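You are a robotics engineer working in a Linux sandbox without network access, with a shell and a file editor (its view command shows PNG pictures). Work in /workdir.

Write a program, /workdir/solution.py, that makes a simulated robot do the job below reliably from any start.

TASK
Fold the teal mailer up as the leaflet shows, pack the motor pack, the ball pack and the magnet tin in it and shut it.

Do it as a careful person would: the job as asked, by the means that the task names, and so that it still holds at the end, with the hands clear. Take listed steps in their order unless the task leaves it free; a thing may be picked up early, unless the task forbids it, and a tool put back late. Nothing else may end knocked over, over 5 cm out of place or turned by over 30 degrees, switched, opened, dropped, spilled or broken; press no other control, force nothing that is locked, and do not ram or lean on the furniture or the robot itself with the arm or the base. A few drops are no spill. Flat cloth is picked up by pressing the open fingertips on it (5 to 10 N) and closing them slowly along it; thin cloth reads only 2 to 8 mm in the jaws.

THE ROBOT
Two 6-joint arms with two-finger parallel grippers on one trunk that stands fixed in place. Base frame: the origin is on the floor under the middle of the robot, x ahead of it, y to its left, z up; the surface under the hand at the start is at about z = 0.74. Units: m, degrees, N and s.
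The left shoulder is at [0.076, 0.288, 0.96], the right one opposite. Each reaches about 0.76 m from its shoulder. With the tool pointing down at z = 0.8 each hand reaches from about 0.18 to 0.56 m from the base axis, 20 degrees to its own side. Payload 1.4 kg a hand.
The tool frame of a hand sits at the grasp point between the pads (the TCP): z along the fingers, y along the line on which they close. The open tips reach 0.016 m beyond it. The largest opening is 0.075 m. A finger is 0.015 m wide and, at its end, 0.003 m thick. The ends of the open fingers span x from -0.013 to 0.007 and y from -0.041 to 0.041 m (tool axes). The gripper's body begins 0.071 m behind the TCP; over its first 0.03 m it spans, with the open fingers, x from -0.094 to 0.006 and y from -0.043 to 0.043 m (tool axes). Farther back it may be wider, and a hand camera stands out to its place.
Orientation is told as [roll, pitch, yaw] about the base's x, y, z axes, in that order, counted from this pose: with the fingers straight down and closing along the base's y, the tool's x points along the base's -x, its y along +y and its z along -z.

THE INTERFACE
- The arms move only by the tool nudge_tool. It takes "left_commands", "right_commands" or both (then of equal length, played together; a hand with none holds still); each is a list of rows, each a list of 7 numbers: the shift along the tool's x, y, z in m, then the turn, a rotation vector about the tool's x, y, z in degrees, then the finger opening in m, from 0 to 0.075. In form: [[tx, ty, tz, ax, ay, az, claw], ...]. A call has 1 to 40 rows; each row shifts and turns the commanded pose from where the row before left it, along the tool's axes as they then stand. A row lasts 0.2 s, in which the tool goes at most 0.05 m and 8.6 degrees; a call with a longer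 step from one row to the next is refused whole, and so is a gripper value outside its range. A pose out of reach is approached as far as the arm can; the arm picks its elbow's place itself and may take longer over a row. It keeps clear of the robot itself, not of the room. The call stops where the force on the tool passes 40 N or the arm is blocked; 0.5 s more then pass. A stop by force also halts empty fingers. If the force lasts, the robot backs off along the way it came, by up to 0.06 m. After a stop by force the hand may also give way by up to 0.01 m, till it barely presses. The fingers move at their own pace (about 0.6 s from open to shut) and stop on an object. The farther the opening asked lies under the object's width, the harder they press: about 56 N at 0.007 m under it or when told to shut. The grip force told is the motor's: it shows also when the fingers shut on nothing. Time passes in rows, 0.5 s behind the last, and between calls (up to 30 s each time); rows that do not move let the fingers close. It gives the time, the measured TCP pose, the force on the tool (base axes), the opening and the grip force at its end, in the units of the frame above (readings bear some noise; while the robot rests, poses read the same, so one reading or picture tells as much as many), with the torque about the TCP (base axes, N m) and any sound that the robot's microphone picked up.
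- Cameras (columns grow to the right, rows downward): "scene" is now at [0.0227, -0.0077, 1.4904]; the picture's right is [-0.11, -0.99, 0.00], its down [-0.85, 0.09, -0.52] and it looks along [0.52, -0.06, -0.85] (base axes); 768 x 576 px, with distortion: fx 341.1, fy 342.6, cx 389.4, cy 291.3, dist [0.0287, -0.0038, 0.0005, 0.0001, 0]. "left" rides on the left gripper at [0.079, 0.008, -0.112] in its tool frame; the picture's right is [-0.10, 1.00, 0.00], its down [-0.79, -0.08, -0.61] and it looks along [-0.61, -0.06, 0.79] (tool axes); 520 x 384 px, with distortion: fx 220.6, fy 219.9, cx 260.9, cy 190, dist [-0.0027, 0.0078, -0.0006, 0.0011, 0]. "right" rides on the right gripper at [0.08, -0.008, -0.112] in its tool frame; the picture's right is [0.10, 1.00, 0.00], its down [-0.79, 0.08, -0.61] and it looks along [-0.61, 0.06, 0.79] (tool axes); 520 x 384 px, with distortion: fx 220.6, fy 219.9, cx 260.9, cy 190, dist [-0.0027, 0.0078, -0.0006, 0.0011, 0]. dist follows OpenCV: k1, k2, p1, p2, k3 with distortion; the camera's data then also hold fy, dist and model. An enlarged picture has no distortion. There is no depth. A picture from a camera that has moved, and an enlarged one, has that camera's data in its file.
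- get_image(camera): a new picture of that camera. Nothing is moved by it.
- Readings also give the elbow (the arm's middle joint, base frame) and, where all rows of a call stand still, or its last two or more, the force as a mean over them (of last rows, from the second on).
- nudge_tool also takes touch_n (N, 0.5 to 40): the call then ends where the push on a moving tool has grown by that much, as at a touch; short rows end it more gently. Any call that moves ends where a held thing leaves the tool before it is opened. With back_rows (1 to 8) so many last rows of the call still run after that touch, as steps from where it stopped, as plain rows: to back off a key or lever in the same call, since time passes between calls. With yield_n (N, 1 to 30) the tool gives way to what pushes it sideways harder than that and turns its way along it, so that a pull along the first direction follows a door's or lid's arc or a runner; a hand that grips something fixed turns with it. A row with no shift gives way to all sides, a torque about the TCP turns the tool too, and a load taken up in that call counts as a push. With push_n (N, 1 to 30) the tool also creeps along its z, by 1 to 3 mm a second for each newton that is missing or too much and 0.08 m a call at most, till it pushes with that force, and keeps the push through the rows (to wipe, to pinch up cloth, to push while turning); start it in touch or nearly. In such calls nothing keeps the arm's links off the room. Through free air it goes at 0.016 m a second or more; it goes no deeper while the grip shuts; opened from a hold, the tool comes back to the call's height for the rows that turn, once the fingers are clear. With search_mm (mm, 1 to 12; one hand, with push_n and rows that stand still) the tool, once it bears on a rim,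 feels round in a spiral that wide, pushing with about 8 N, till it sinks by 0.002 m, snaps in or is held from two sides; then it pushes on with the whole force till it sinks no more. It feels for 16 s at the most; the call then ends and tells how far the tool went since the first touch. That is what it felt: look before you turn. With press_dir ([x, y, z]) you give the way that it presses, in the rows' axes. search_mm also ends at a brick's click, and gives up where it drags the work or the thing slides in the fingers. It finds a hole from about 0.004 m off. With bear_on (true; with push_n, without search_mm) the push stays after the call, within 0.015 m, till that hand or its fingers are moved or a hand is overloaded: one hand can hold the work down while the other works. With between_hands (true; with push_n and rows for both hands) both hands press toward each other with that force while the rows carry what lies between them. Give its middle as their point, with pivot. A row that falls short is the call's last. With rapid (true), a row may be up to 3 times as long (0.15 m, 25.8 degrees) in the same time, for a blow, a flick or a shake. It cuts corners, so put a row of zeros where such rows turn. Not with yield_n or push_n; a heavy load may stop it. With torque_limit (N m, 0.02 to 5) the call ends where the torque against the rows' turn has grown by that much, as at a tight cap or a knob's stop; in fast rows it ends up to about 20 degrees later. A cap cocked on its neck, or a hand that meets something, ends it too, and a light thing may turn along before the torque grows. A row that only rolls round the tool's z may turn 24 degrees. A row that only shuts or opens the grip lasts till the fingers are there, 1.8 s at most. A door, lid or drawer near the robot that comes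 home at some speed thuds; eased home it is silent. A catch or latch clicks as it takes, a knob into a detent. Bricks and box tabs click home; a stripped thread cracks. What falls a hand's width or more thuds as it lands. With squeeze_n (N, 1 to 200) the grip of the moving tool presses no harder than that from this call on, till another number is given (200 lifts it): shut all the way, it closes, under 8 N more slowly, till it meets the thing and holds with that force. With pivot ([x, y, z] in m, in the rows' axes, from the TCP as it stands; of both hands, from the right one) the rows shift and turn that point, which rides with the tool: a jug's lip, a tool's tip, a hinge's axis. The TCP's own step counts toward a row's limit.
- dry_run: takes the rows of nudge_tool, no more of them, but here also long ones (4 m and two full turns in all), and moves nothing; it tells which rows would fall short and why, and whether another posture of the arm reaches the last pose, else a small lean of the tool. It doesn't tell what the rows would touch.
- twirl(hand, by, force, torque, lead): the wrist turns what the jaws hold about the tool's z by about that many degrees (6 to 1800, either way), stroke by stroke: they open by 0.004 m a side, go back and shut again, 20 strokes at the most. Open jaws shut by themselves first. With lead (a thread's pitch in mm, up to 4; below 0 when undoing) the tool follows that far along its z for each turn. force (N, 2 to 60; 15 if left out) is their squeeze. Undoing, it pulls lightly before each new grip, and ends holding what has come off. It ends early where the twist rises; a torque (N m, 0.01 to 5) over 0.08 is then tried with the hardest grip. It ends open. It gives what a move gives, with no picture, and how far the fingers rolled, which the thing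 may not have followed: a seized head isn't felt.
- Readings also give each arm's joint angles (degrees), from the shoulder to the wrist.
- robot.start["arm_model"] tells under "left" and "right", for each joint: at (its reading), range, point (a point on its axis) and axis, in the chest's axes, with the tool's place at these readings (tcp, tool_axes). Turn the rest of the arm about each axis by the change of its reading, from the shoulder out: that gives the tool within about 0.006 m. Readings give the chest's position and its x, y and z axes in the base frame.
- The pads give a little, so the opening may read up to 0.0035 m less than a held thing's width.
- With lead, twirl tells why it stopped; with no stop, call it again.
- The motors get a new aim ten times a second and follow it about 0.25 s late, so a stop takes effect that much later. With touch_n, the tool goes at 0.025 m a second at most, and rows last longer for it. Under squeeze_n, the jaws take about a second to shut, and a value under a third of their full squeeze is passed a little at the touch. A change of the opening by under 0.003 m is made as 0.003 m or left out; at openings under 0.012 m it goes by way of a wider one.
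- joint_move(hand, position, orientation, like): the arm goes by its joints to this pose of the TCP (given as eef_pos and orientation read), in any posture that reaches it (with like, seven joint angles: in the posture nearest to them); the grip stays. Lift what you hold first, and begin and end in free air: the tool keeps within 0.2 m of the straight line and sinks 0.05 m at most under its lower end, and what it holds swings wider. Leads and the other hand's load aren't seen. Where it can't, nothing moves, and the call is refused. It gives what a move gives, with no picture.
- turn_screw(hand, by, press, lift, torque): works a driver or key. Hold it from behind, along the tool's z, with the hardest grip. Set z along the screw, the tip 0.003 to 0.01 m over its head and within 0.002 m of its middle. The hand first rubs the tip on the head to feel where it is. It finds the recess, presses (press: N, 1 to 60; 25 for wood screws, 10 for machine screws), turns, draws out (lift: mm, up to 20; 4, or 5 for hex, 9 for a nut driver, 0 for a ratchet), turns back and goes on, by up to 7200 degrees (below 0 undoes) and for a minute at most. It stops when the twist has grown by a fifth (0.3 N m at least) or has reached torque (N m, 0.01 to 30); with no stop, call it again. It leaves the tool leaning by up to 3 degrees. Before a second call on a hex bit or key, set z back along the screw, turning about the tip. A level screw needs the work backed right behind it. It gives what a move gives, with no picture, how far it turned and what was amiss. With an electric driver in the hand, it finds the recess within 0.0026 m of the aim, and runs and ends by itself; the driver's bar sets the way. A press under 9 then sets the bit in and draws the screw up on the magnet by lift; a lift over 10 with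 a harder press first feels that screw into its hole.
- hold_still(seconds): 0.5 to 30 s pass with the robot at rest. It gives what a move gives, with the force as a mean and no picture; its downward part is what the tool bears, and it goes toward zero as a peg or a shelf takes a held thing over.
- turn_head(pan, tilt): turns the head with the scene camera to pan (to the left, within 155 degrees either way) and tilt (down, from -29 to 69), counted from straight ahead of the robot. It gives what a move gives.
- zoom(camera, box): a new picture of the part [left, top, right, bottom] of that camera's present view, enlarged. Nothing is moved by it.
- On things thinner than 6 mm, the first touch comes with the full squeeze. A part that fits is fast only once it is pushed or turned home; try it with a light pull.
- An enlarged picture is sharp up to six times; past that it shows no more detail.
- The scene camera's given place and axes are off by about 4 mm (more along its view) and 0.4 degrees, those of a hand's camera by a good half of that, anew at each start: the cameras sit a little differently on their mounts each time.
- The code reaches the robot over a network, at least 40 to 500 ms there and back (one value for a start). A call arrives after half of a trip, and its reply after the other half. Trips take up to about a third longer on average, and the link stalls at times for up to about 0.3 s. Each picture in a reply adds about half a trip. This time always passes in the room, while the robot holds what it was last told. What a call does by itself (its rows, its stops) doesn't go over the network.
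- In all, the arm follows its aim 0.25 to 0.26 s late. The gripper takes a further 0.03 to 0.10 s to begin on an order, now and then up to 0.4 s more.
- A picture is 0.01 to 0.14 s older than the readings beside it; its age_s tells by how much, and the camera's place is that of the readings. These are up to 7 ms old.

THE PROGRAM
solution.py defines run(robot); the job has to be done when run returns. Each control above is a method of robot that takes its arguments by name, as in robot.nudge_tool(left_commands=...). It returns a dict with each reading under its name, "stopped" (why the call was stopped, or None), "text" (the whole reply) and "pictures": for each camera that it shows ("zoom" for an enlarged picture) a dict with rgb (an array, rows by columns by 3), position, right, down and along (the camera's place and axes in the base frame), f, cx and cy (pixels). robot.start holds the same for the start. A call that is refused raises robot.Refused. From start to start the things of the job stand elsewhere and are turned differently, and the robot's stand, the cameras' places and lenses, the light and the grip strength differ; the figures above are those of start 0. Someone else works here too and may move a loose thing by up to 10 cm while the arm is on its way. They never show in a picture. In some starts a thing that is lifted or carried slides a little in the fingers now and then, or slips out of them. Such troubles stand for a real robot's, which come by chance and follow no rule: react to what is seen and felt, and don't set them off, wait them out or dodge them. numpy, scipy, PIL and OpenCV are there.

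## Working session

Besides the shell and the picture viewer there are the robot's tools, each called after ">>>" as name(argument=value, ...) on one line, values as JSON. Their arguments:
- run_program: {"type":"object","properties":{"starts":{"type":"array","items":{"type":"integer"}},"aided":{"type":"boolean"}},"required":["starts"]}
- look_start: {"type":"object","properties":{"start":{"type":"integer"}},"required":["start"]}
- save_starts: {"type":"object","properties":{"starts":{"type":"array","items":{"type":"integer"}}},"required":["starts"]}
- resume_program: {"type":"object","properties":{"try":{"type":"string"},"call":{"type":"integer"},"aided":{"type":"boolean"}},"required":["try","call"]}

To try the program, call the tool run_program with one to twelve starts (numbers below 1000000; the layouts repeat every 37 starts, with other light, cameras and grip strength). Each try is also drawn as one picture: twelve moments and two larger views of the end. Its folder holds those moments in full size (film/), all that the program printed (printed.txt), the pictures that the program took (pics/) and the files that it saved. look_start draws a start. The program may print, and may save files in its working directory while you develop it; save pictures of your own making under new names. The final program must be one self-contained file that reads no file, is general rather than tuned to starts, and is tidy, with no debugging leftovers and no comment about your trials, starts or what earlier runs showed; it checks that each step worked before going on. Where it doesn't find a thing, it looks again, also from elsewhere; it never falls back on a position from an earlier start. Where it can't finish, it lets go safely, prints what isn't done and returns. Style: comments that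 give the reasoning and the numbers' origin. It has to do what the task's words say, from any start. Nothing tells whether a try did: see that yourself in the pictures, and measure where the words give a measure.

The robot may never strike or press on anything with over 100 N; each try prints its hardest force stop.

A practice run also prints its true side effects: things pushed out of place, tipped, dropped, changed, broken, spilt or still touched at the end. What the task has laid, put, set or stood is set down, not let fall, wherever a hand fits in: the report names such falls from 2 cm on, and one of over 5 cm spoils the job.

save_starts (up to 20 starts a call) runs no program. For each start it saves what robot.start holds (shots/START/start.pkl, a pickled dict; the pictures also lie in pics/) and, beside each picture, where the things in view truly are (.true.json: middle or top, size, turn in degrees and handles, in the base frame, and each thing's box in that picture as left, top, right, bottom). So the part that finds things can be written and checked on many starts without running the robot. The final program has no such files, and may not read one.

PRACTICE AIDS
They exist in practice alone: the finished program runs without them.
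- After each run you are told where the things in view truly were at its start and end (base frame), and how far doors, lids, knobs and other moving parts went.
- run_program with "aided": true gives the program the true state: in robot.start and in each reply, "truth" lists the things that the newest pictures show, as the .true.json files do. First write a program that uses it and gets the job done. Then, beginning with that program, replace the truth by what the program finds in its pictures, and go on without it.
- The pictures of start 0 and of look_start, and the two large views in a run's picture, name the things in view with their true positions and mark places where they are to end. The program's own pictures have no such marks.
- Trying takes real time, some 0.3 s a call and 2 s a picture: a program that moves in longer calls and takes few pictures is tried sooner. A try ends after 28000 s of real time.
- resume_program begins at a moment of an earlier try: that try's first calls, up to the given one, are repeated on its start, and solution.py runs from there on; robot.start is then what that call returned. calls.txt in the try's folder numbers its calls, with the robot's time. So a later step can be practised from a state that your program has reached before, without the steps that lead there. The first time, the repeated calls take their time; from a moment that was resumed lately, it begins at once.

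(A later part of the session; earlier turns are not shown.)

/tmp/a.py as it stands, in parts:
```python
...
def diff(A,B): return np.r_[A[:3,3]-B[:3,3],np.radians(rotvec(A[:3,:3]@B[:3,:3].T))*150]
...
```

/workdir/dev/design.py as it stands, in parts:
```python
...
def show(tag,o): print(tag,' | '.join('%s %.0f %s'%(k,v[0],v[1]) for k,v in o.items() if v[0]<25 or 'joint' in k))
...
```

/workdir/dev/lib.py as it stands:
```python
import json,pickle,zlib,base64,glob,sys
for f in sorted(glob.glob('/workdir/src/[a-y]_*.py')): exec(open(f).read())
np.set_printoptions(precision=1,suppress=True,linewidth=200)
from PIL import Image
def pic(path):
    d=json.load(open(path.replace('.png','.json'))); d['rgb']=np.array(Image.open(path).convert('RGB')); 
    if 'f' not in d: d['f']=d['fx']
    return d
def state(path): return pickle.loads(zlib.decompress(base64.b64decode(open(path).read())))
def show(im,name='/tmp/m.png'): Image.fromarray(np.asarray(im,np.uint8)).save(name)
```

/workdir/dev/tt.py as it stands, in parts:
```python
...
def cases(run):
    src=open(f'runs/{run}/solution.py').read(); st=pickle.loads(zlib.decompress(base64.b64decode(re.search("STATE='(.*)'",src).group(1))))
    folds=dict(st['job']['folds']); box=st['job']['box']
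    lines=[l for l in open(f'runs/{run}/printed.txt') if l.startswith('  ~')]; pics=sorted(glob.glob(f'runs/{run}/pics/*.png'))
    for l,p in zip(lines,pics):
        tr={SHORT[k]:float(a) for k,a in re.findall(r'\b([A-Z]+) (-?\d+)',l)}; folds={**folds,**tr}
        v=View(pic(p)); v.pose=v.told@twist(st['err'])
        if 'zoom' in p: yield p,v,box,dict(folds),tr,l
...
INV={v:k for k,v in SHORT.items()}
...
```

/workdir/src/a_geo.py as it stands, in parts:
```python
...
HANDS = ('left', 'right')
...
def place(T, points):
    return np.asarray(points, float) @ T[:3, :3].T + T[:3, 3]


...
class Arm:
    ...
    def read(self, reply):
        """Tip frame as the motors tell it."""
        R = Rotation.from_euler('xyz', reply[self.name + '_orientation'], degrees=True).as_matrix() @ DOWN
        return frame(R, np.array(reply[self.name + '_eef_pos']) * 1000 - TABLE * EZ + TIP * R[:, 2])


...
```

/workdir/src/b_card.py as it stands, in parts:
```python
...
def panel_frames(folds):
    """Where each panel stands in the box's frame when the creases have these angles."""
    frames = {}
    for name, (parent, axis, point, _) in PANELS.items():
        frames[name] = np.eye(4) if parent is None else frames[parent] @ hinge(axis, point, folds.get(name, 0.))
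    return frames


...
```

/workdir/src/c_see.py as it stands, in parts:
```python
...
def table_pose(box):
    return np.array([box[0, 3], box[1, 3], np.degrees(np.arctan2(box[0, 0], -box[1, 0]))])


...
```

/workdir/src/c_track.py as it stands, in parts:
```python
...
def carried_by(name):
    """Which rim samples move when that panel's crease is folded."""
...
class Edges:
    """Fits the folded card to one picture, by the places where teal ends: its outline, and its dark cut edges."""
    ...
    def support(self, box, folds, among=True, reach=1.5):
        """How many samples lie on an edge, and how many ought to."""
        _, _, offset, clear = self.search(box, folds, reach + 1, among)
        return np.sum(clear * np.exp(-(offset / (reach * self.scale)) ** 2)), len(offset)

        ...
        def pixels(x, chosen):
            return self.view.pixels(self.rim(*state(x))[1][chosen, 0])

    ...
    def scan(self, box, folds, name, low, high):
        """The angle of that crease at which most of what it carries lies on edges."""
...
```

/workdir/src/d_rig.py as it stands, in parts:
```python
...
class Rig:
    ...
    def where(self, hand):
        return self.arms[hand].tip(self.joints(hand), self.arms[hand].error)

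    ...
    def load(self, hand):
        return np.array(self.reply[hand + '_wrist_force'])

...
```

View /tmp/m.png

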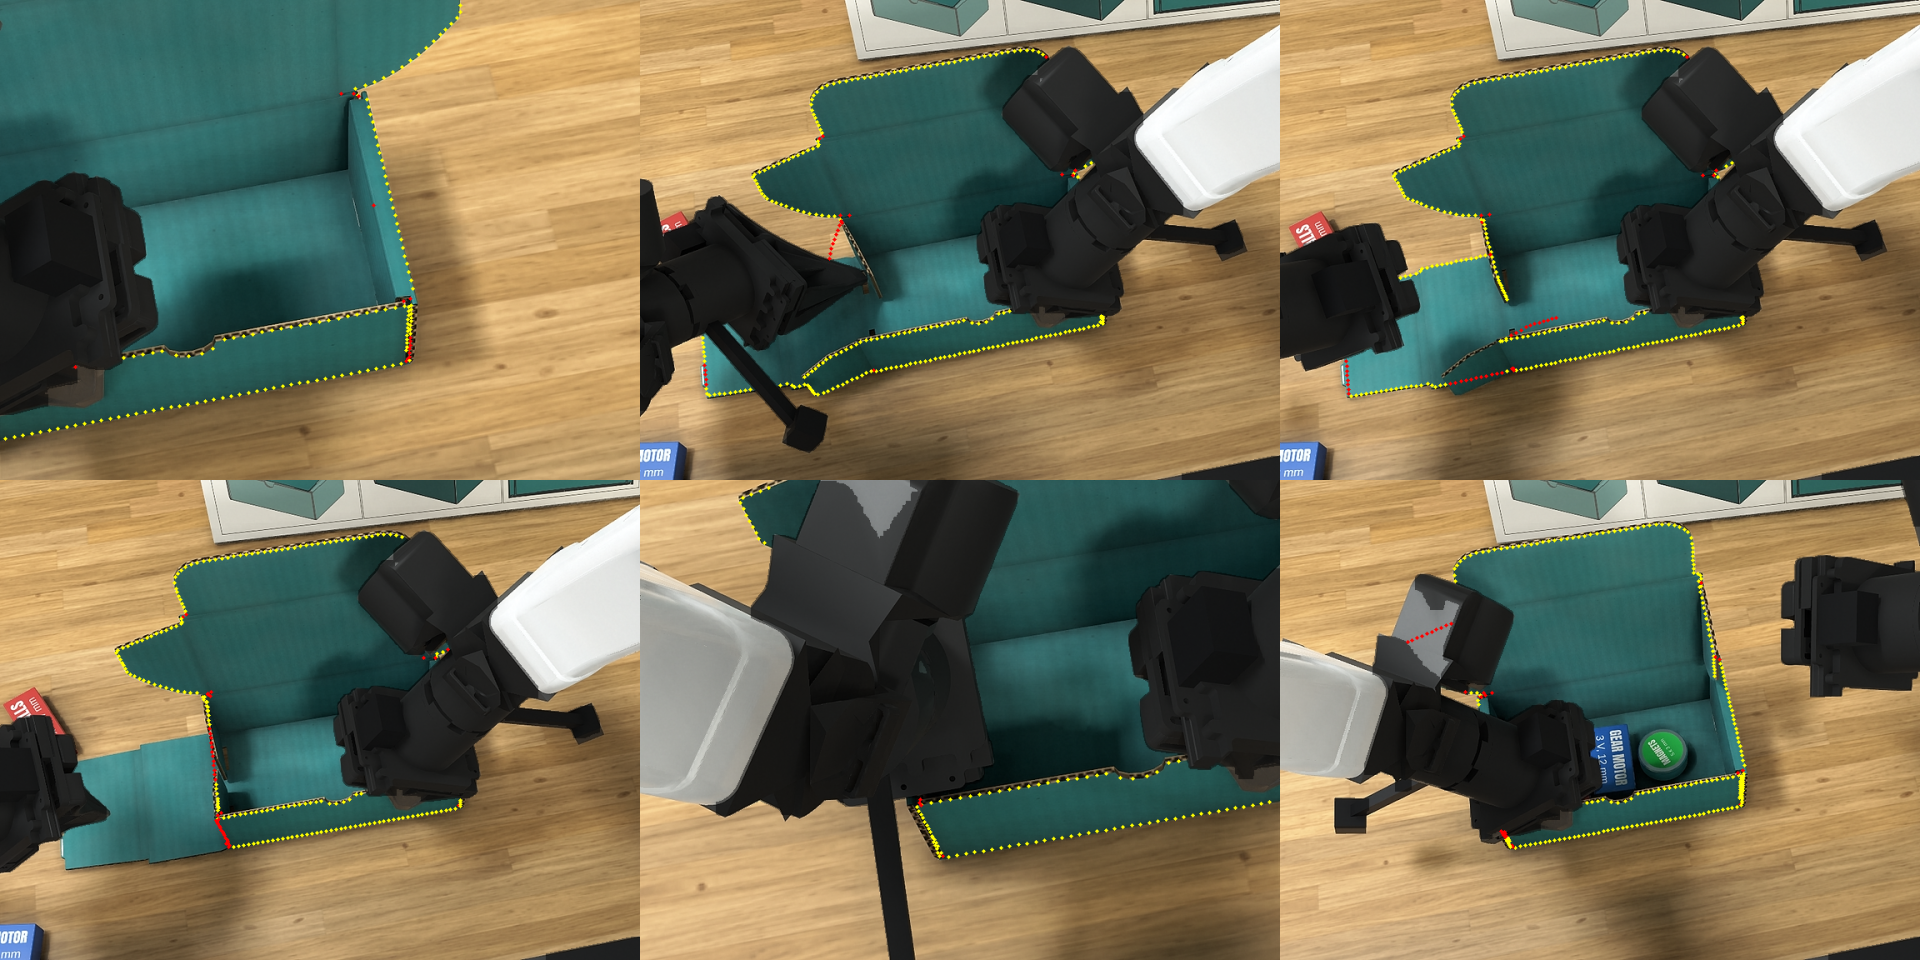

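```bash
cd /workdir; sed -i 's/for l,p in zip(lines,pics):/for l,p in zip(lines,pics[len(pics)-len(lines):]):/' dev/tt.py; cat > /tmp/t2.py <<'E'
__name__='x'; exec(open('/workdir/dev/tt.py').read())
ims=[]
for run,loose in (('036_start19',{'back':(0,100)}),('038_start19',{'back':(0,100)}),('039_start19',{'front':(0,135)}),('056_start19',{'left back ear':(-45,160),'left front ear':(-45,160)}),('060_start19',{'lid':(-10,95),'tuck':(0,120)})):
    for p,v,box,folds,tr,l in cases(run):
        t=time.time(); E=Edges(v); rng=np.random.default_rng(1)
        free={k:5. for k in folds if not k.endswith(('top','inner'))}
        f={**folds,**{k:folds[k]+rng.choice([-1,1])*rng.uniform(10,30) for k in loose}}
        b,f=E.fit(box,f,free,(14,10,6,4))
        for k,r in loose.items(): f[k]=E.scan(b,f,k,*r)
        b,f=E.fit(b,f,free,(8,6,4,2,2)); s=E.support(b,f)
        print(p[5:8],p[-12:-9],table_pose(b),'%d/%d'%s,' '.join('%s %.0f%+.0f (%d/%d)'%(INV[k],folds[k],f[k]-folds[k],*E.support(b,f,carried_by(k))) for k in loose),'%.1fs'%(time.time()-t))
E
python3 /tmp/t2.py
```

```text
036 076 [356.7  -0.2   1. ] 283/324 B -0+0 (68/83) 0.5s
036 078 [356.7  -0.3   1. ] 275/327 B -0+0 (136/154) 0.6s
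036 083 [356.6  -1.    0.9] 275/347 B -0+0 (141/169) 0.6s
036 085 [356.6  -1.1   0.9] 283/328 B -0+0 (92/110) 0.5s
038 076 [361.   -0.2   1.1] 162/307 B 6-8 (45/77) 0.5s
038 078 [359.2   0.4   0.8] 207/317 B 6-9 (127/146) 0.6s
038 084 [352.1  -1.7   1.1] 35/374 B 90-89 (35/133) 0.6s
038 086 [349.8   5.7  -1.1] 54/331 B 48-42 (37/106) 0.5s
038 093 [359.2   0.7   1.9] 321/402 B 3-3 (142/174) 0.6s
038 097 [358.8   0.4   1.3] 358/419 B 3-1 (127/140) 0.6s
038 099 [367.8  -0.    1.4] 189/359 B 10-13 (90/187) 0.6s
038 105 [374.1  -2.3   3.3] 316/384 B 11+1 (90/105) 0.6s
038 107 [366.   -4.9   0.6] 128/357 B 14-16 (64/182) 0.6s
038 113 [381.2  -3.    2.5] 202/355 B 16-6 (59/96) 0.6s
038 115 [363.8  -7.8   0.4] 130/358 B 16-16 (64/180) 0.6s
038 120 [385.8  -5.7   2.6] 239/346 B 16-2 (73/93) 0.6s
038 122 [363.3 -11.7   0.2] 143/349 B 16-17 (78/169) 0.6s
039 094 [339.4  -0.9   1.5] 281/334 F 89-0 (98/113) 0.3s
039 098 [356.1   0.    1.6] 301/353 F 128-1 (72/78) 0.3s
039 100 [359.6  -1.1   0.8] 316/352 F 76-1 (102/110) 0.3s
056 199 [386.1  -3.4  -0.1] 365/418 LBE -26-1 (23/27) LFE -15+1 (29/31) 0.4s
056 204 [386.3   0.2   0. ] 272/311 LBE -26-1 (23/27) LFE -15+1 (29/31) 0.4s
056 209 [385.2   0.5   0.5] 234/290 LBE 108-1 (17/36) LFE -15+0 (30/31) 0.4s
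056 211 [385.2   0.4   0.5] 249/287 LBE 62+1 (12/13) LFE -15+1 (29/31) 0.4s
056 216 [385.4   0.4   0.4] 175/206 LBE 156-29 (0/0) LFE -15+1 (29/31) 0.4s
056 218 [385.3   0.3   0.3] 249/281 LBE 93+0 (20/22) LFE -15+1 (29/31) 0.4s
056 223 [388.7  -2.5  -2. ] 178/215 LBE 93-29 (0/0) LFE 154+1 (9/13) 0.4s
056 225 [387.3  -3.   -1.2] 245/280 LBE 93+0 (20/22) LFE 92+1 (11/13) 0.4s
056 226 [387.3  -3.1  -1.3] 244/279 LBE 93+0 (20/22) LFE 92+1 (11/13) 0.4s
056 232 [386.4  -7.   -1.5] 132/157 LBE 92-29 (0/0) LFE 92-26 (1/2) 0.4s
056 235 [387.   -8.7  -1.8] 102/124 LBE 90-29 (0/0) LFE 90+70 (10/24) 0.4s
056 238 [387.   -8.4  -1.7] 101/118 LBE 90-29 (0/0) LFE 90+70 (10/18) 0.4s
056 247 [386.7  -2.8  -0.9] 306/349 LBE 90-12 (3/5) LFE 90-13 (2/6) 0.4s
060 323 [389.   -1.8  -1.3] 252/294 LID 3-2 (88/102) TK 108-73 (25/26) 0.6s
060 326 [388.6  -2.1  -1.3] 226/280 LID 10+0 (63/87) TK 112+13 (11/24) 0.6s
060 328 [388.6  -1.9  -1.2] 209/256 LID 24+0 (48/63) TK 112+13 (12/17) 0.6s
060 330 [388.6  -1.9  -1.2] 202/239 LID 40-9 (43/54) TK 112+13 (12/15) 0.6s
060 332 [388.8  -1.9  -1.2] 147/189 LID 54-28 (28/45) TK 112-76 (26/35) 0.5s
060 334 [391.2  -1.8  -0.9] 121/157 LID 64-36 (53/72) TK 111+6 (24/29) 0.5s
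060 336 [391.7  -2.2  -0.6] 175/223 LID 74-46 (28/51) TK 102+18 (14/16) 0.6s
060 340 [391.3  -2.5  -0.8] 167/210 LID 91-63 (26/48) TK 88+32 (13/15) 0.5s
060 343 [391.3  -2.5  -0.8] 243/303 LID 91-62 (75/113) TK 88+32 (37/42) 0.6s
060 345 [390.9  -2.3  -0.8] 231/306 LID 91-61 (59/114) TK 88+11 (40/43) 0.6s
```

```bash
cd /workdir; grep -h '!!' runs/*/printed.txt | sed 's/[0-9.]\+/N/g' | cut -c1-230 | sort | uniq -c | sort -rn | head -20; cat > /tmp/t3.py <<'E'
__name__='x'; exec(open('/workdir/dev/tt.py').read())
p,v,box,folds,tr,l=list(cases('060_start19'))[-1]
E=Edges(v); b,f=E.fit(box,folds,{'front':1},(8,6,4,2,2)); f['back']=90.5; f['lid']=90.5; print(p,table_pose(b),E.support(b,f))
F=b@panel_frames(f)['lid']; X,Y=np.meshgrid(np.arange(-100,100,.2),np.arange(105,235,.2))
u=v.pixels(place(F,np.stack([X,Y,0*X],-1))).astype(np.float32); im=cv2.remap(v.rgb,u[...,0],u[...,1],cv2.INTER_LINEAR)
w=im[...,0].astype(float)
for name,prof,ax in (('X',w[250:450].mean(0),X[0]),('Y',w[:,200:800].mean(1),Y[:,0])):
    k=prof>160; print(name,ax[np.flatnonzero(np.diff(k*1))])
show(im)
E
python3 /tmp/t3.py
```

```text
     20    !! N stops so far: N, the hardest at N N
     16    !! N right joints allow a turn about the tool's z of: [N, -N]
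     16    !! N left joints allow a turn about the tool's z of: [N, -N] right joints allow a turn about the tool's z of: [N, -N]
     16    !! N left joints allow a turn about the tool's z of: [N, -N]
      4    !! N right hand out of reach, approached as far as the arm can: row N (row N: the arm would meet the robot's body; short by N m and N degrees)
      3    !! N stopped in row N (right hand): the force on the tool passed its limit at N N (the readings are from after the stop); the commanded pose is now the measured one
      2    !! N stopped in row N (right hand): the held thing left the tool; the commanded pose is now the measured one
      2    !! N stopped in row N (left hand): the force on the tool passed its limit at N N (the readings are from after the stop); the commanded pose is now the measured one
      2    !! N left joints allow a turn about the tool's z of: [N, -N] right joints allow a turn about the tool's z of: [N, N]
      2    !! N heard: click, click
      1    !! N the right forearm leant on something, up to N N
      1    !! N stops so far: N, the hardest at N N stopped in row N (right hand): the force on the tool passed its limit at N N (the readings are from after the stop) (hand on the other arm); the commanded pose i
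      1    !! N stops so far: N, the hardest at N N stopped in row N (left hand): the force on the tool passed its limit at N N (the readings are from after the stop); the commanded pose is now the measured one
runs/060_start19/pics/345_zoom.png [390.5  -3.6  -0.9] (np.float64(189.89623815192186), 255)
X [-76.8 -75.4 -39.  -38.2  75.2  76.6]
Y [117.4 128.8 130.  143.  165.  212.4 213.8]
```

View /tmp/m.png

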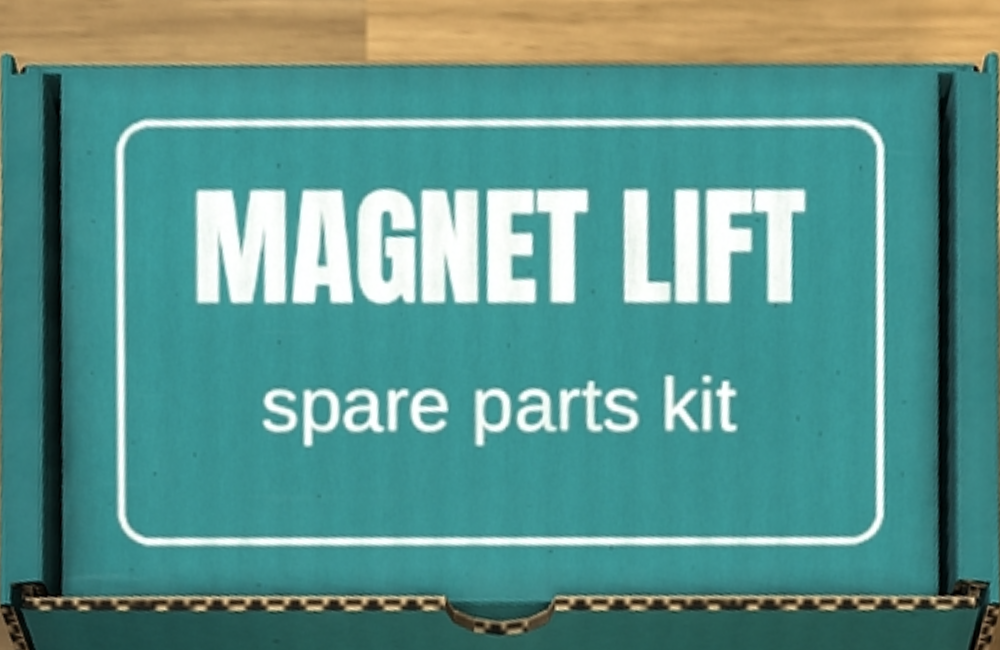

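```bash
cd /workdir; head -12 runs/038_start19/printed.txt | cut -c1-260; echo; cat runs/039_start19/printed.txt | cut -c1-200 | head -8; echo; head -16 runs/052_start19/printed.txt | cut -c1-200; echo; tail -22 runs/056_start19/printed.txt | cut -c1-230; cat dev/x12.py; tail -8 runs/033_start19/printed.txt | cut -c1-200
```

```text
level 1.376509183474018
pre       #58 | r [  25.7 -114.6    5.7] e[0.7 4.3 0.1] F[-1  8  0] f[-0.9  8.1 -0.7]
35        #60 | l [-19.9  98.    4.7] e[ 0.2 -0.3 -2.6] F[  0   0 -21] f[  0.4   0.2 -18.3] g19.4 | r [ 24.4 -63.8 106.8] e[-0.7 25.1  2.8] F[0 1 1] f[0.  0.5 0.3]
  ~ box d=[ 0.1 -0.5  0.2] tilt 6 B 6 LID 1
  ~ box d=[ 0.1 -0.5  0.2] tilt 6 B 6 LID 1
over      #64 | r [  21.  -121.3    4.1] e[ 1.3 -1.6  2.2] F[-10  10 -18] f[-13.    7.7 -23.2]
90        #66 | l [-20.   98.1   4.8] e[ 0.1 -0.3 -2.5] F[ -2   2 -22] f[  0.5   0.4 -18.2] g19.4 | r [ 27.8  59.7 158.5] e[-2.2  5.7  3.9] F[0 3 0] f[-0.4  2.1 -1.8]
  ~ box d=[-0.2 54.5  0.2] tilt 91 F 4 B 90 LID 1 LO -1
  ~ box d=[ 0.7 18.5  0.2] tilt 49 F 1 B 48 LID 1
SAVED b1 at call 69
pinched   #70 | l [-20.   98.    4.8] e[ 0.1 -0.4 -2.5] F[ -2   0 -22] f[  0.6   0.3 -18.2] g19.4 | r [ 45.2 -36.4 103.5] e[ 0.2 -0.4  0. ] F[-1  0  0] f[-2.6  1.9 -2.2] g2.2
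90        #73 | r [ 46.3 -52.9  28.8] e[ 1.3  1.1 -0.7] F[-1  3 -3] f[-0.5 -0.6 -4.1] g2.2

  ~ box d=[  0.5 -18.5   0.2] tilt 0 F 89 B 44
128       #76 | r [ 47.1 -37.9  21.7] e[ 2.1 -1.1 -1.9] F[ 0  2 -6] f[-0.8 -0.1 -6.4] g2.2
  ~ box d=[ 0.1 -1.5  1.2] tilt 0 F 128 B 44
  ~ box d=[1.2 1.4 0.2] tilt 0 F 76 B 44
SAVED f at call 79
Traceback (most recent call last):
  File "solution.py", line 703, in run
    try: main(Dev.load(spy,STATE) if STATE else Dev(spy))

122       #83 | r [ 15.7 -65.9 164.6] e[ 0.7 -0.5  0.3] F[ 0 -1 -1] f[-1.3 -1.4 -2. ]
  ~ box d=[-0.1 -3.  -1. ] tilt 0 F 75 B 122 LID 7 TK 2 LT -1 LI 1
slid      #85 | r [19.2 11.3 48.6] e[  4.2 -13.6   1.3] F[-1  4 -4] f[-1.4 -0.6 -6.2]
  ~ box d=[-0.1 -3.  -1. ] tilt 0 F 75 B 135 LID 1 LBE -1 LT -1 LI 1 RBE -1
back      #88 | r [18.8 -2.9 29. ] e[  3.8 -12.2  -3.2] F[ 0 -1 -9] f[  0.8  -1.8 -10.5]
  ~ box d=[-0.1 -3.  -1. ] tilt 0 F 70 B 155 LID -1 LBE -53 LT -1 LI 1 RBE -53
  ~ box d=[-0.2 -5.  -2. ] tilt 0 F 70 B 93 LID 2 TK 1 LBE -28 LT -1 LI 1 RBE -28
front     #95 | r [37.3 -9.5 29.2] e[ 2.3 -0.5 -2.3] F[  0   4 -12] f[ -0.7   4.5 -14.6]
  ~ box d=[ 0.  0. -0.] tilt 0 F 149 B 93 LID 2 LFE -31 LBE -28 LT -1 LI 1 RFE -31 RBE -28
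  ~ box d=[ 0.  0. -0.] tilt 0 F 89 B 93 LID 2 TK 1 LFE -15 LBE -28 LT -1 LI 1 RFE -15
  ~ box d=[ 1.  0. -0.] tilt 0 B 93 LID 2 TK 1 LFE -15 LBE -28 LT -1 LI 1
SAVED walls at call 101
grab      #102 | l [ 45.5 -54.7  29. ] e[ 0.5 -0.2 -0.5] F[-1  0 -1] f[0.8 0.3 1.6] g2.2
carry     #105 | l [ 45.8 -54.2  27.3] e[ 0.8 -0.2 -2.2] F[  2   1 -14] f[  0.4  -0.2 -10.1] g2.2
  ~ box d=[ 2.9 -0.6  0.2] tilt 0 F 90 B 91 LID 1 TK 1 LFE -15 LBE -28 LT -1 LI 1 RFE -15
by        #107 | r [124.4 -87.6  21.5] e[-1.3 -0.5  2.1] F[-1  0 -2] f[-4.8  0.7 -4.8]

ear       #165 | l [87.5 19.6 29.2] e[-2.5  0.7  0.6] F[-3  2 -2] f[ 4.6 -1.6  3.6]
  ~ box d=[-0. -1. -0.] tilt 0 F 90 LFE -15 LBE 108 RBE 90 RO 90 RT 79 RI 100
  ~ box d=[-0. -1. -0.] tilt 0 F 90 LFE -15 LBE 62 RBE 90 RO 90 RT 79 RI 100
by        #170 | l [138.9  49.   26.7] e[-0.6  0.5 -1. ] F[-1  3 -2] f[ 4.  -2.9  6.3]
ear       #171 | l [63.3 36.4 30.8] e[-4.   5.   2.6] F[-1  0 -2] f[ 2.7 -3.2  8.1]
  ~ box d=[ 0.  0. -0.] tilt 0 F 90 B 89 LFE -15 LBE 156 RBE 90 RO 90 RT 79 RI 100
  ~ box d=[ 0.  0. -0.] tilt 0 F 90 LFE -15 LBE 93 RBE 90 RO 90 RT 79 RI 100
by        #176 | l [124.4 -81.6  27.2] e[-1.  -1.5 -0.4] F[-1  0 -3] f[ 3.  -0.6  4.6]
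ear       #177 | l [ 68.3 -30.7  26.8] e[-0.9 -3.2 -0.6] F[-5  3 -2] f[ 0.3 -0.7  2. ]
  ~ box d=[ 4.1  3.9 -2. ] tilt 0 F 90 B 89 LFE 154 LBE 93 RBE 90 RO 90 RT 79 RI 100
  ~ box d=[ 3.   1.9 -1. ] tilt 0 F 90 B 89 LFE 92 RBE 90 RO 90 RT 79 RI 100
  ~ box d=[ 0.  0. -0.] tilt 0 F 90 B 89 LFE 92 RBE 90 RO 90 RT 79 RI 100
SAVED ears2 at call 182
229       #186 | l [78.7 -5.6 36.9] e[-2.3  0.4  0.1] F[ 1  0 -4] f[ 0.3  0.8 -1.7] g37.8 | r [ 49.9 -55.5  25.7] e[ 4.9 -1.5 -3.8] F[ 1 -1 -9] f[ -1.5  -0.1 -10.6] g2.7
  ~ box d=[ 4.  0. -1.] tilt 0 F 90 LFE 92 LBE 92 LO 89 LT 98 LI 40 RBE 90 RO 90 RT 79 RI 100
shut      #189 | l [89.8 -1.3 19.5] e[-5.   4.7  1.5] F[ 5 -1 -5] f[ 0.2 -2.   3.8] g8.4
  ~ box d=[ 7.  1. -1.] tilt 0 F 89 LFE 90 LBE 90 LO 90 LT 72 LI 108 RBE 90 RO 90 RT 79 RI 100
   !! 192 heard: click, click
down      #192 | l [90.1 -2.  10.6] e[-4.7  4.   0.6] F[  1   2 -13] f[ 0.6 -1.8 -7.8] g9.2
  ~ box d=[ 7.  1. -1.] tilt 0 F 89 LFE 90 LBE 90 LO 90 LT 81 LI 99 RBE 90 RO 90 RT 79 RI 100
  ~ box d=[ 0.  0. -0.] tilt 0 LFE 90 LBE 90 LO 90 LT 81 LI 98 RBE 90 RW 1 RO 90 RT 79 RI 100
SAVED tray at call 201
def main(s):
    R=keyed(SIDE_KEYS,270)
    def w(gap,z,F=0): return Way(frame(R,(99.8-gap/2,-6,z)),gap,(0,0,F),pace=6)
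    def shut(z,F=0): return Way(w(10,z).T,0,(0,0,F),pace=2)
    s.go(right=[w(26,18)]); s.go(right=[shut(18)]); s.say('shut',['right']); s.peek(half=120,ctr=(70,0,30))
    for S in (20,10,6,4):
        s.go(right=[shut(18)]*5,squeeze_n=S); s.say('S%d'%S,['right']); s.peek(half=120,ctr=(70,0,30))
        if S<15:
            s.go(right=[shut(10,-S)],squeeze_n=S); s.say('down',['right']); s.peek(half=120,ctr=(70,0,30))
            if s.folds['right top']>80: break
    s.peek(cam='right')
    s.go(right=[Way(w(10,14).T,26)]); s.peek(half=120,ctr=(70,0,30))
    s.go(right=[withdrawn(Way(w(10,14).T,26),80)]); away(s,'right'); s.peek(half=120,ctr=(70,0,30))
    s.save('side')
[0.3 1.6 3.7 3.  1.3 4.1 2.5 2.1 3.6 3.  3.6 3.7 2.3 4.  3.4]
blank [337.3  -7.2  11.2] true (array([336.,  -1., 741.]), 12.0, 0)
True [349.9  -0.8   4.9]
  ~ box d=[ 0.5 -0.5  0.3] tilt 0 
True [356.9  -0.4   1. ]
  ~ box d=[ 0.1 -0.5  0.2] tilt 0 
SAVED flat at call 53
```

```bash
cd /workdir; cat > /tmp/t.py <<'E'
exec(open('/workdir/dev/lib.py').read())
for i in range(20):
    s=pickle.load(open(f'shots/{i}/start.pkl','rb')); th=json.load(open(f'shots/{i}/pics/000_scene.true.json'))['things']
    m=[t for t in th if t['name']=='teal mailer']
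    print(i,*[(np.array(s[h+'_eef_pos'])*1000-[0,0,740]).round().astype(int) for h in HANDS],*[np.array(s[h+'_orientation']).round().astype(int) for h in HANDS],s['head pan, tilt'],(np.array(m[0]['centre'][:2])*1000).round(),m[0]['yaw']+90)
print([t for t in th if 'now' not in t])
E
python3 /tmp/t.py | cut -c1-1500
```

```text
0 [325  78 213] [ 288 -169  248] [0 0 0] [0 0 0] [-6.4, 58.4] [476. -97.] -20.0
1 [264 455 278] [ 254 -466  262] [0 0 0] [-1  0  0] [-14.9, 61.9] [441. -81.] -37.0
2 [249 307 268] [273   3 213] [0 0 0] [0 0 0] [13.3, 65.1] [329. 126.] 13.0
3 [266  66 245] [ 357 -170  213] [0 0 0] [0 0 0] [-8.9, 60.6] [462. -77.] -28.0
4 [262  80 258] [ 307 -131  249] [0 0 0] [0 0 0] [-6.7, 59.5] [412. -24.] -14.0
5 [326  72 213] [ 301 -146  260] [0 0 0] [0 0 0] [-6.4, 65.1] [ 346. -131.] -26.0
6 [322  90 214] [ 310 -124  214] [0 0 0] [0 0 0] [-13.9, 60.2] [ 361. -106.] 7.0
7 [360 165 213] [ 317 -104  213] [0 0 0] [0 0 0] [-3.1, 67.6] [319. -38.] 25.0
8 [231 277  59] [ 370 -207  214] [ 28  13 -28] [0 0 0] [1.8, 58.5] [ 471. -128.] 29.0
9 [315 110 214] [ 340 -201  214] [0 0 0] [0 0 0] [-9.5, 61.9] [421. -79.] -42.0
10 [324  84 213] [ 358 -165  213] [0 0 0] [0 0 0] [-10.2, 58.2] [465. -90.] 21.0
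11 [352 488 211] [ 291 -163  263] [0 0 0] [0 0 0] [-7.4, 58.2] [ 454. -161.] -7.0
12 [309 128 213] [ 297 -153  278] [0 0 0] [0 0 0] [2.0, 64.1] [350. -79.] 30.0
13 [324 227 213] [326 -76 213] [0 0 0] [0 0 0] [9.5, 58.1] [477.  69.] 39.0
14 [269 454 213] [ 360 -164  214] [1 0 0] [0 0 0] [-16.2, 47.4] [439. -84.] 8.0
15 [316 236 260] [266 -60 236] [0 0 0] [0 0 0] [1.3, 66.9] [318. -10.] 13.0
16 [328 221 213] [322 -88 213] [0 0 0] [0 0 0] [-3.9, 53.7] [420.  22.] 15.0
17 [341 199 213] [262 -76 276] [0 0 0] [0 0 0] [13.7, 59.5] [436.  21.] -11.0
18 [216 503 279] [ 293 -410  212] [0 0 0] [-1  0  0] [12.1, 58.5] [463.  40.] -29.0
19 [304 136 267] [320 -98 213] [0 0 0] [0 0 0] [-11.8, 66.5] [336.  -1.] 12.0
[{'name': 'teal mailer', 'centre': [0.336, -0.001, 0.741], 'size': [0.196, 0.108, 0.003], 'yaw': -78.0, 'tilt': 0, 'foot_top_z': [0.74, 0.743], 'box': [309, 259, 404, 330]}, {'name': 'motor pack', 'centre': [0.279, 0.287, 0.749], 'size': [0.062, 0.034, 0.018], 'yaw': -99.0, 'tilt': 0, 'foot_top_z': [0.74, 0.758], 'box': [211, 330, 246, 348]}, {'name': 'teal mailer inside', 'top': [0.34, 0.0, 0.743], 'size': [0.152, 0.081], 'yaw': -78.0}, {'name': 'ball pack', 'centre': [0.417, 0.238, 0.748], 'size': [0.07, 0.03, 0.017], 'yaw': 21.0, 'tilt': 0, 'foot_top_z': [0.74, 0.757], 'box': [236, 262, 263, 295]}, {'name': 'magnet tin', 'centre': [0.353, -0.45, 0.748], 'size': [0.042, 0.042, 0.017], 'yaw': -162.0, 'tilt': 0, 'foot_top_z': [0.74, 0.757], 'box': [528, 246, 538, 260]}]
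```

```bash
cd /workdir; cat > /tmp/t.py <<'E'
exec(open('/workdir/dev/lib.py').read())
crops=[]
for i in range(20):
  out=[]
  for cam in ('scene','left','right'):
    P=pic(f'shots/{i}/pics/000_{cam}.png'); th=json.load(open(f'shots/{i}/pics/000_{cam}.true.json'))['things']; hsv=cv2.cvtColor(P['rgb'],cv2.COLOR_RGB2HSV_FULL).astype(float); H=hsv[...,0]*360/256
    s=''
    for t in th:
        if t['name'] in('motor pack','ball pack','magnet tin','teal mailer') and 'box' in t:
            l,tp,r,b=np.clip(t['box'],0,None); h=H[tp:b,l:r]; S=hsv[tp:b,l:r,1]
            lo,hi={'mo':(200,260),'ba':(-30,18),'ma':(100,165),'te':(150,210)}[t['name'][:2]]
            h=np.where(h>300,h-360,h); k=(h>lo)&(h<hi)&(S>70)
            if k.sum()>40: s+=' %s%d,%d,%d/S%d'%(t['name'][:2],*np.percentile(h[k],[5,50,95]),np.median(S[k]))
            if t['name']!='teal mailer' and k.sum()>500 and cam!='scene': c=P['rgb'][max(tp-8,0):b+8,max(l-8,0):r+8]; crops.append(cv2.resize(c,(160,160),interpolation=cv2.INTER_CUBIC))
    k=(H>10)&(H<60)&(hsv[...,1]>60)
    if cam=='scene' or i%4==0: out.append(cam[0]+s+' wood%d,%d/S%d'%(*np.percentile(H[k],[1,50]),np.median(hsv[...,1][k])))
  print(i,' | '.join(out))
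print(len(crops)); crops=(crops+[crops[0]*0]*20)[:20]; show(np.vstack([np.hstack(crops[:10]),np.hstack(crops[10:])]))
E
python3 /tmp/t.py
```

```text
0 s te181,184,184/S133 mo217,220,227/S113 ma114,133,136/S122 wood30,33/S110 | l te180,181,182/S124 mo219,220,229/S131 ba2,5,14/S175 wood23,30/S116 | r te182,184,185/S134 mo216,219,227/S140 ba0,4,15/S154 ma117,136,137/S141 wood30,33/S111
1 s te171,174,175/S125 mo215,217,225/S122 ba4,7,15/S167 ma111,127,130/S137 wood30,33/S130
2 s te180,182,184/S129 mo219,220,231/S112 ba0,4,16/S122 ma122,133,135/S144 wood25,30/S121
3 s te181,184,185/S135 mo217,219,227/S132 ba-1,2,14/S137 ma125,133,136/S142 wood29,33/S110
4 s te163,168,170/S118 mo215,217,225/S96 ma102,116,126/S117 wood19,33/S131 | l te170,171,172/S121 mo215,217,223/S118 ba5,11,16/S148 ma106,120,126/S110 wood29,35/S125 | r te171,172,174/S124 mo216,217,225/S126 ba5,7,15/S152 ma105,125,129/S127 wood32,35/S133
5 s te175,177,180/S126 mo217,219,227/S119 ba2,4,15/S142 ma115,129,132/S131 wood29,32/S116
6 s te171,174,177/S119 mo217,219,229/S118 ba2,5,15/S156 ma108,126,130/S139 wood26,30/S121
7 s te172,175,178/S129 mo215,217,225/S109 ba2,5,15/S129 ma113,126,130/S126 wood30,35/S119
8 s te172,175,178/S122 ba4,7,16/S149 wood23,32/S133 | l mo217,220,229/S111 wood18,33/S124 | r te170,171,172/S123 ba5,8,15/S190 ma109,125,129/S146 wood29,32/S137
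9 s te171,175,178/S120 mo217,220,232/S121 ma108,125,129/S127 wood28,32/S121
10 s te172,175,177/S125 mo216,217,226/S112 ba4,7,15/S148 ma106,129,132/S139 wood30,33/S125
11 s te180,181,182/S132 mo216,219,225/S120 ba2,4,15/S149 ma115,135,136/S133 wood32,35/S114
12 s te175,177,181/S120 mo220,222,232/S114 ma115,129,133/S132 wood23,29/S124 | l te174,177,180/S123 mo219,220,227/S136 ba2,8,16/S154 wood25,30/S118 | r te178,181,184/S131 mo217,220,230/S151 ba0,2,15/S154 ma118,133,136/S145 wood29,33/S120
13 s te178,181,182/S135 mo216,220,228/S122 ba-1,4,15/S129 ma115,133,136/S120 wood29,35/S123
14 s te185,187,187/S147 mo213,219,223/S136 ba-2,1,15/S136 ma119,139,142/S122 wood33,37/S98
15 s te168,171,172/S128 mo215,217,225/S117 ba5,8,15/S145 ma108,125,129/S135 wood32,35/S132
16 s te180,182,185/S137 mo215,219,226/S127 ma119,136,139/S136 wood30,35/S111 | l te180,182,184/S135 mo217,219,225/S136 ba2,5,15/S167 ma117,135,139/S149 wood30,35/S105 | r te181,182,184/S138 mo215,217,225/S151 ba0,5,14/S164 ma135,136,140/S163 wood32,35/S114
17 s te174,178,181/S123 mo217,220,227/S115 ba2,5,15/S158 wood26,30/S125
18 s te181,182,184/S134 mo205,212,227/S108 ba0,4,15/S126 ma117,135,140/S136 wood32,37/S109
19 s te175,178,180/S131 mo216,217,225/S125 ba2,4,15/S146 wood32,35/S118
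42
```

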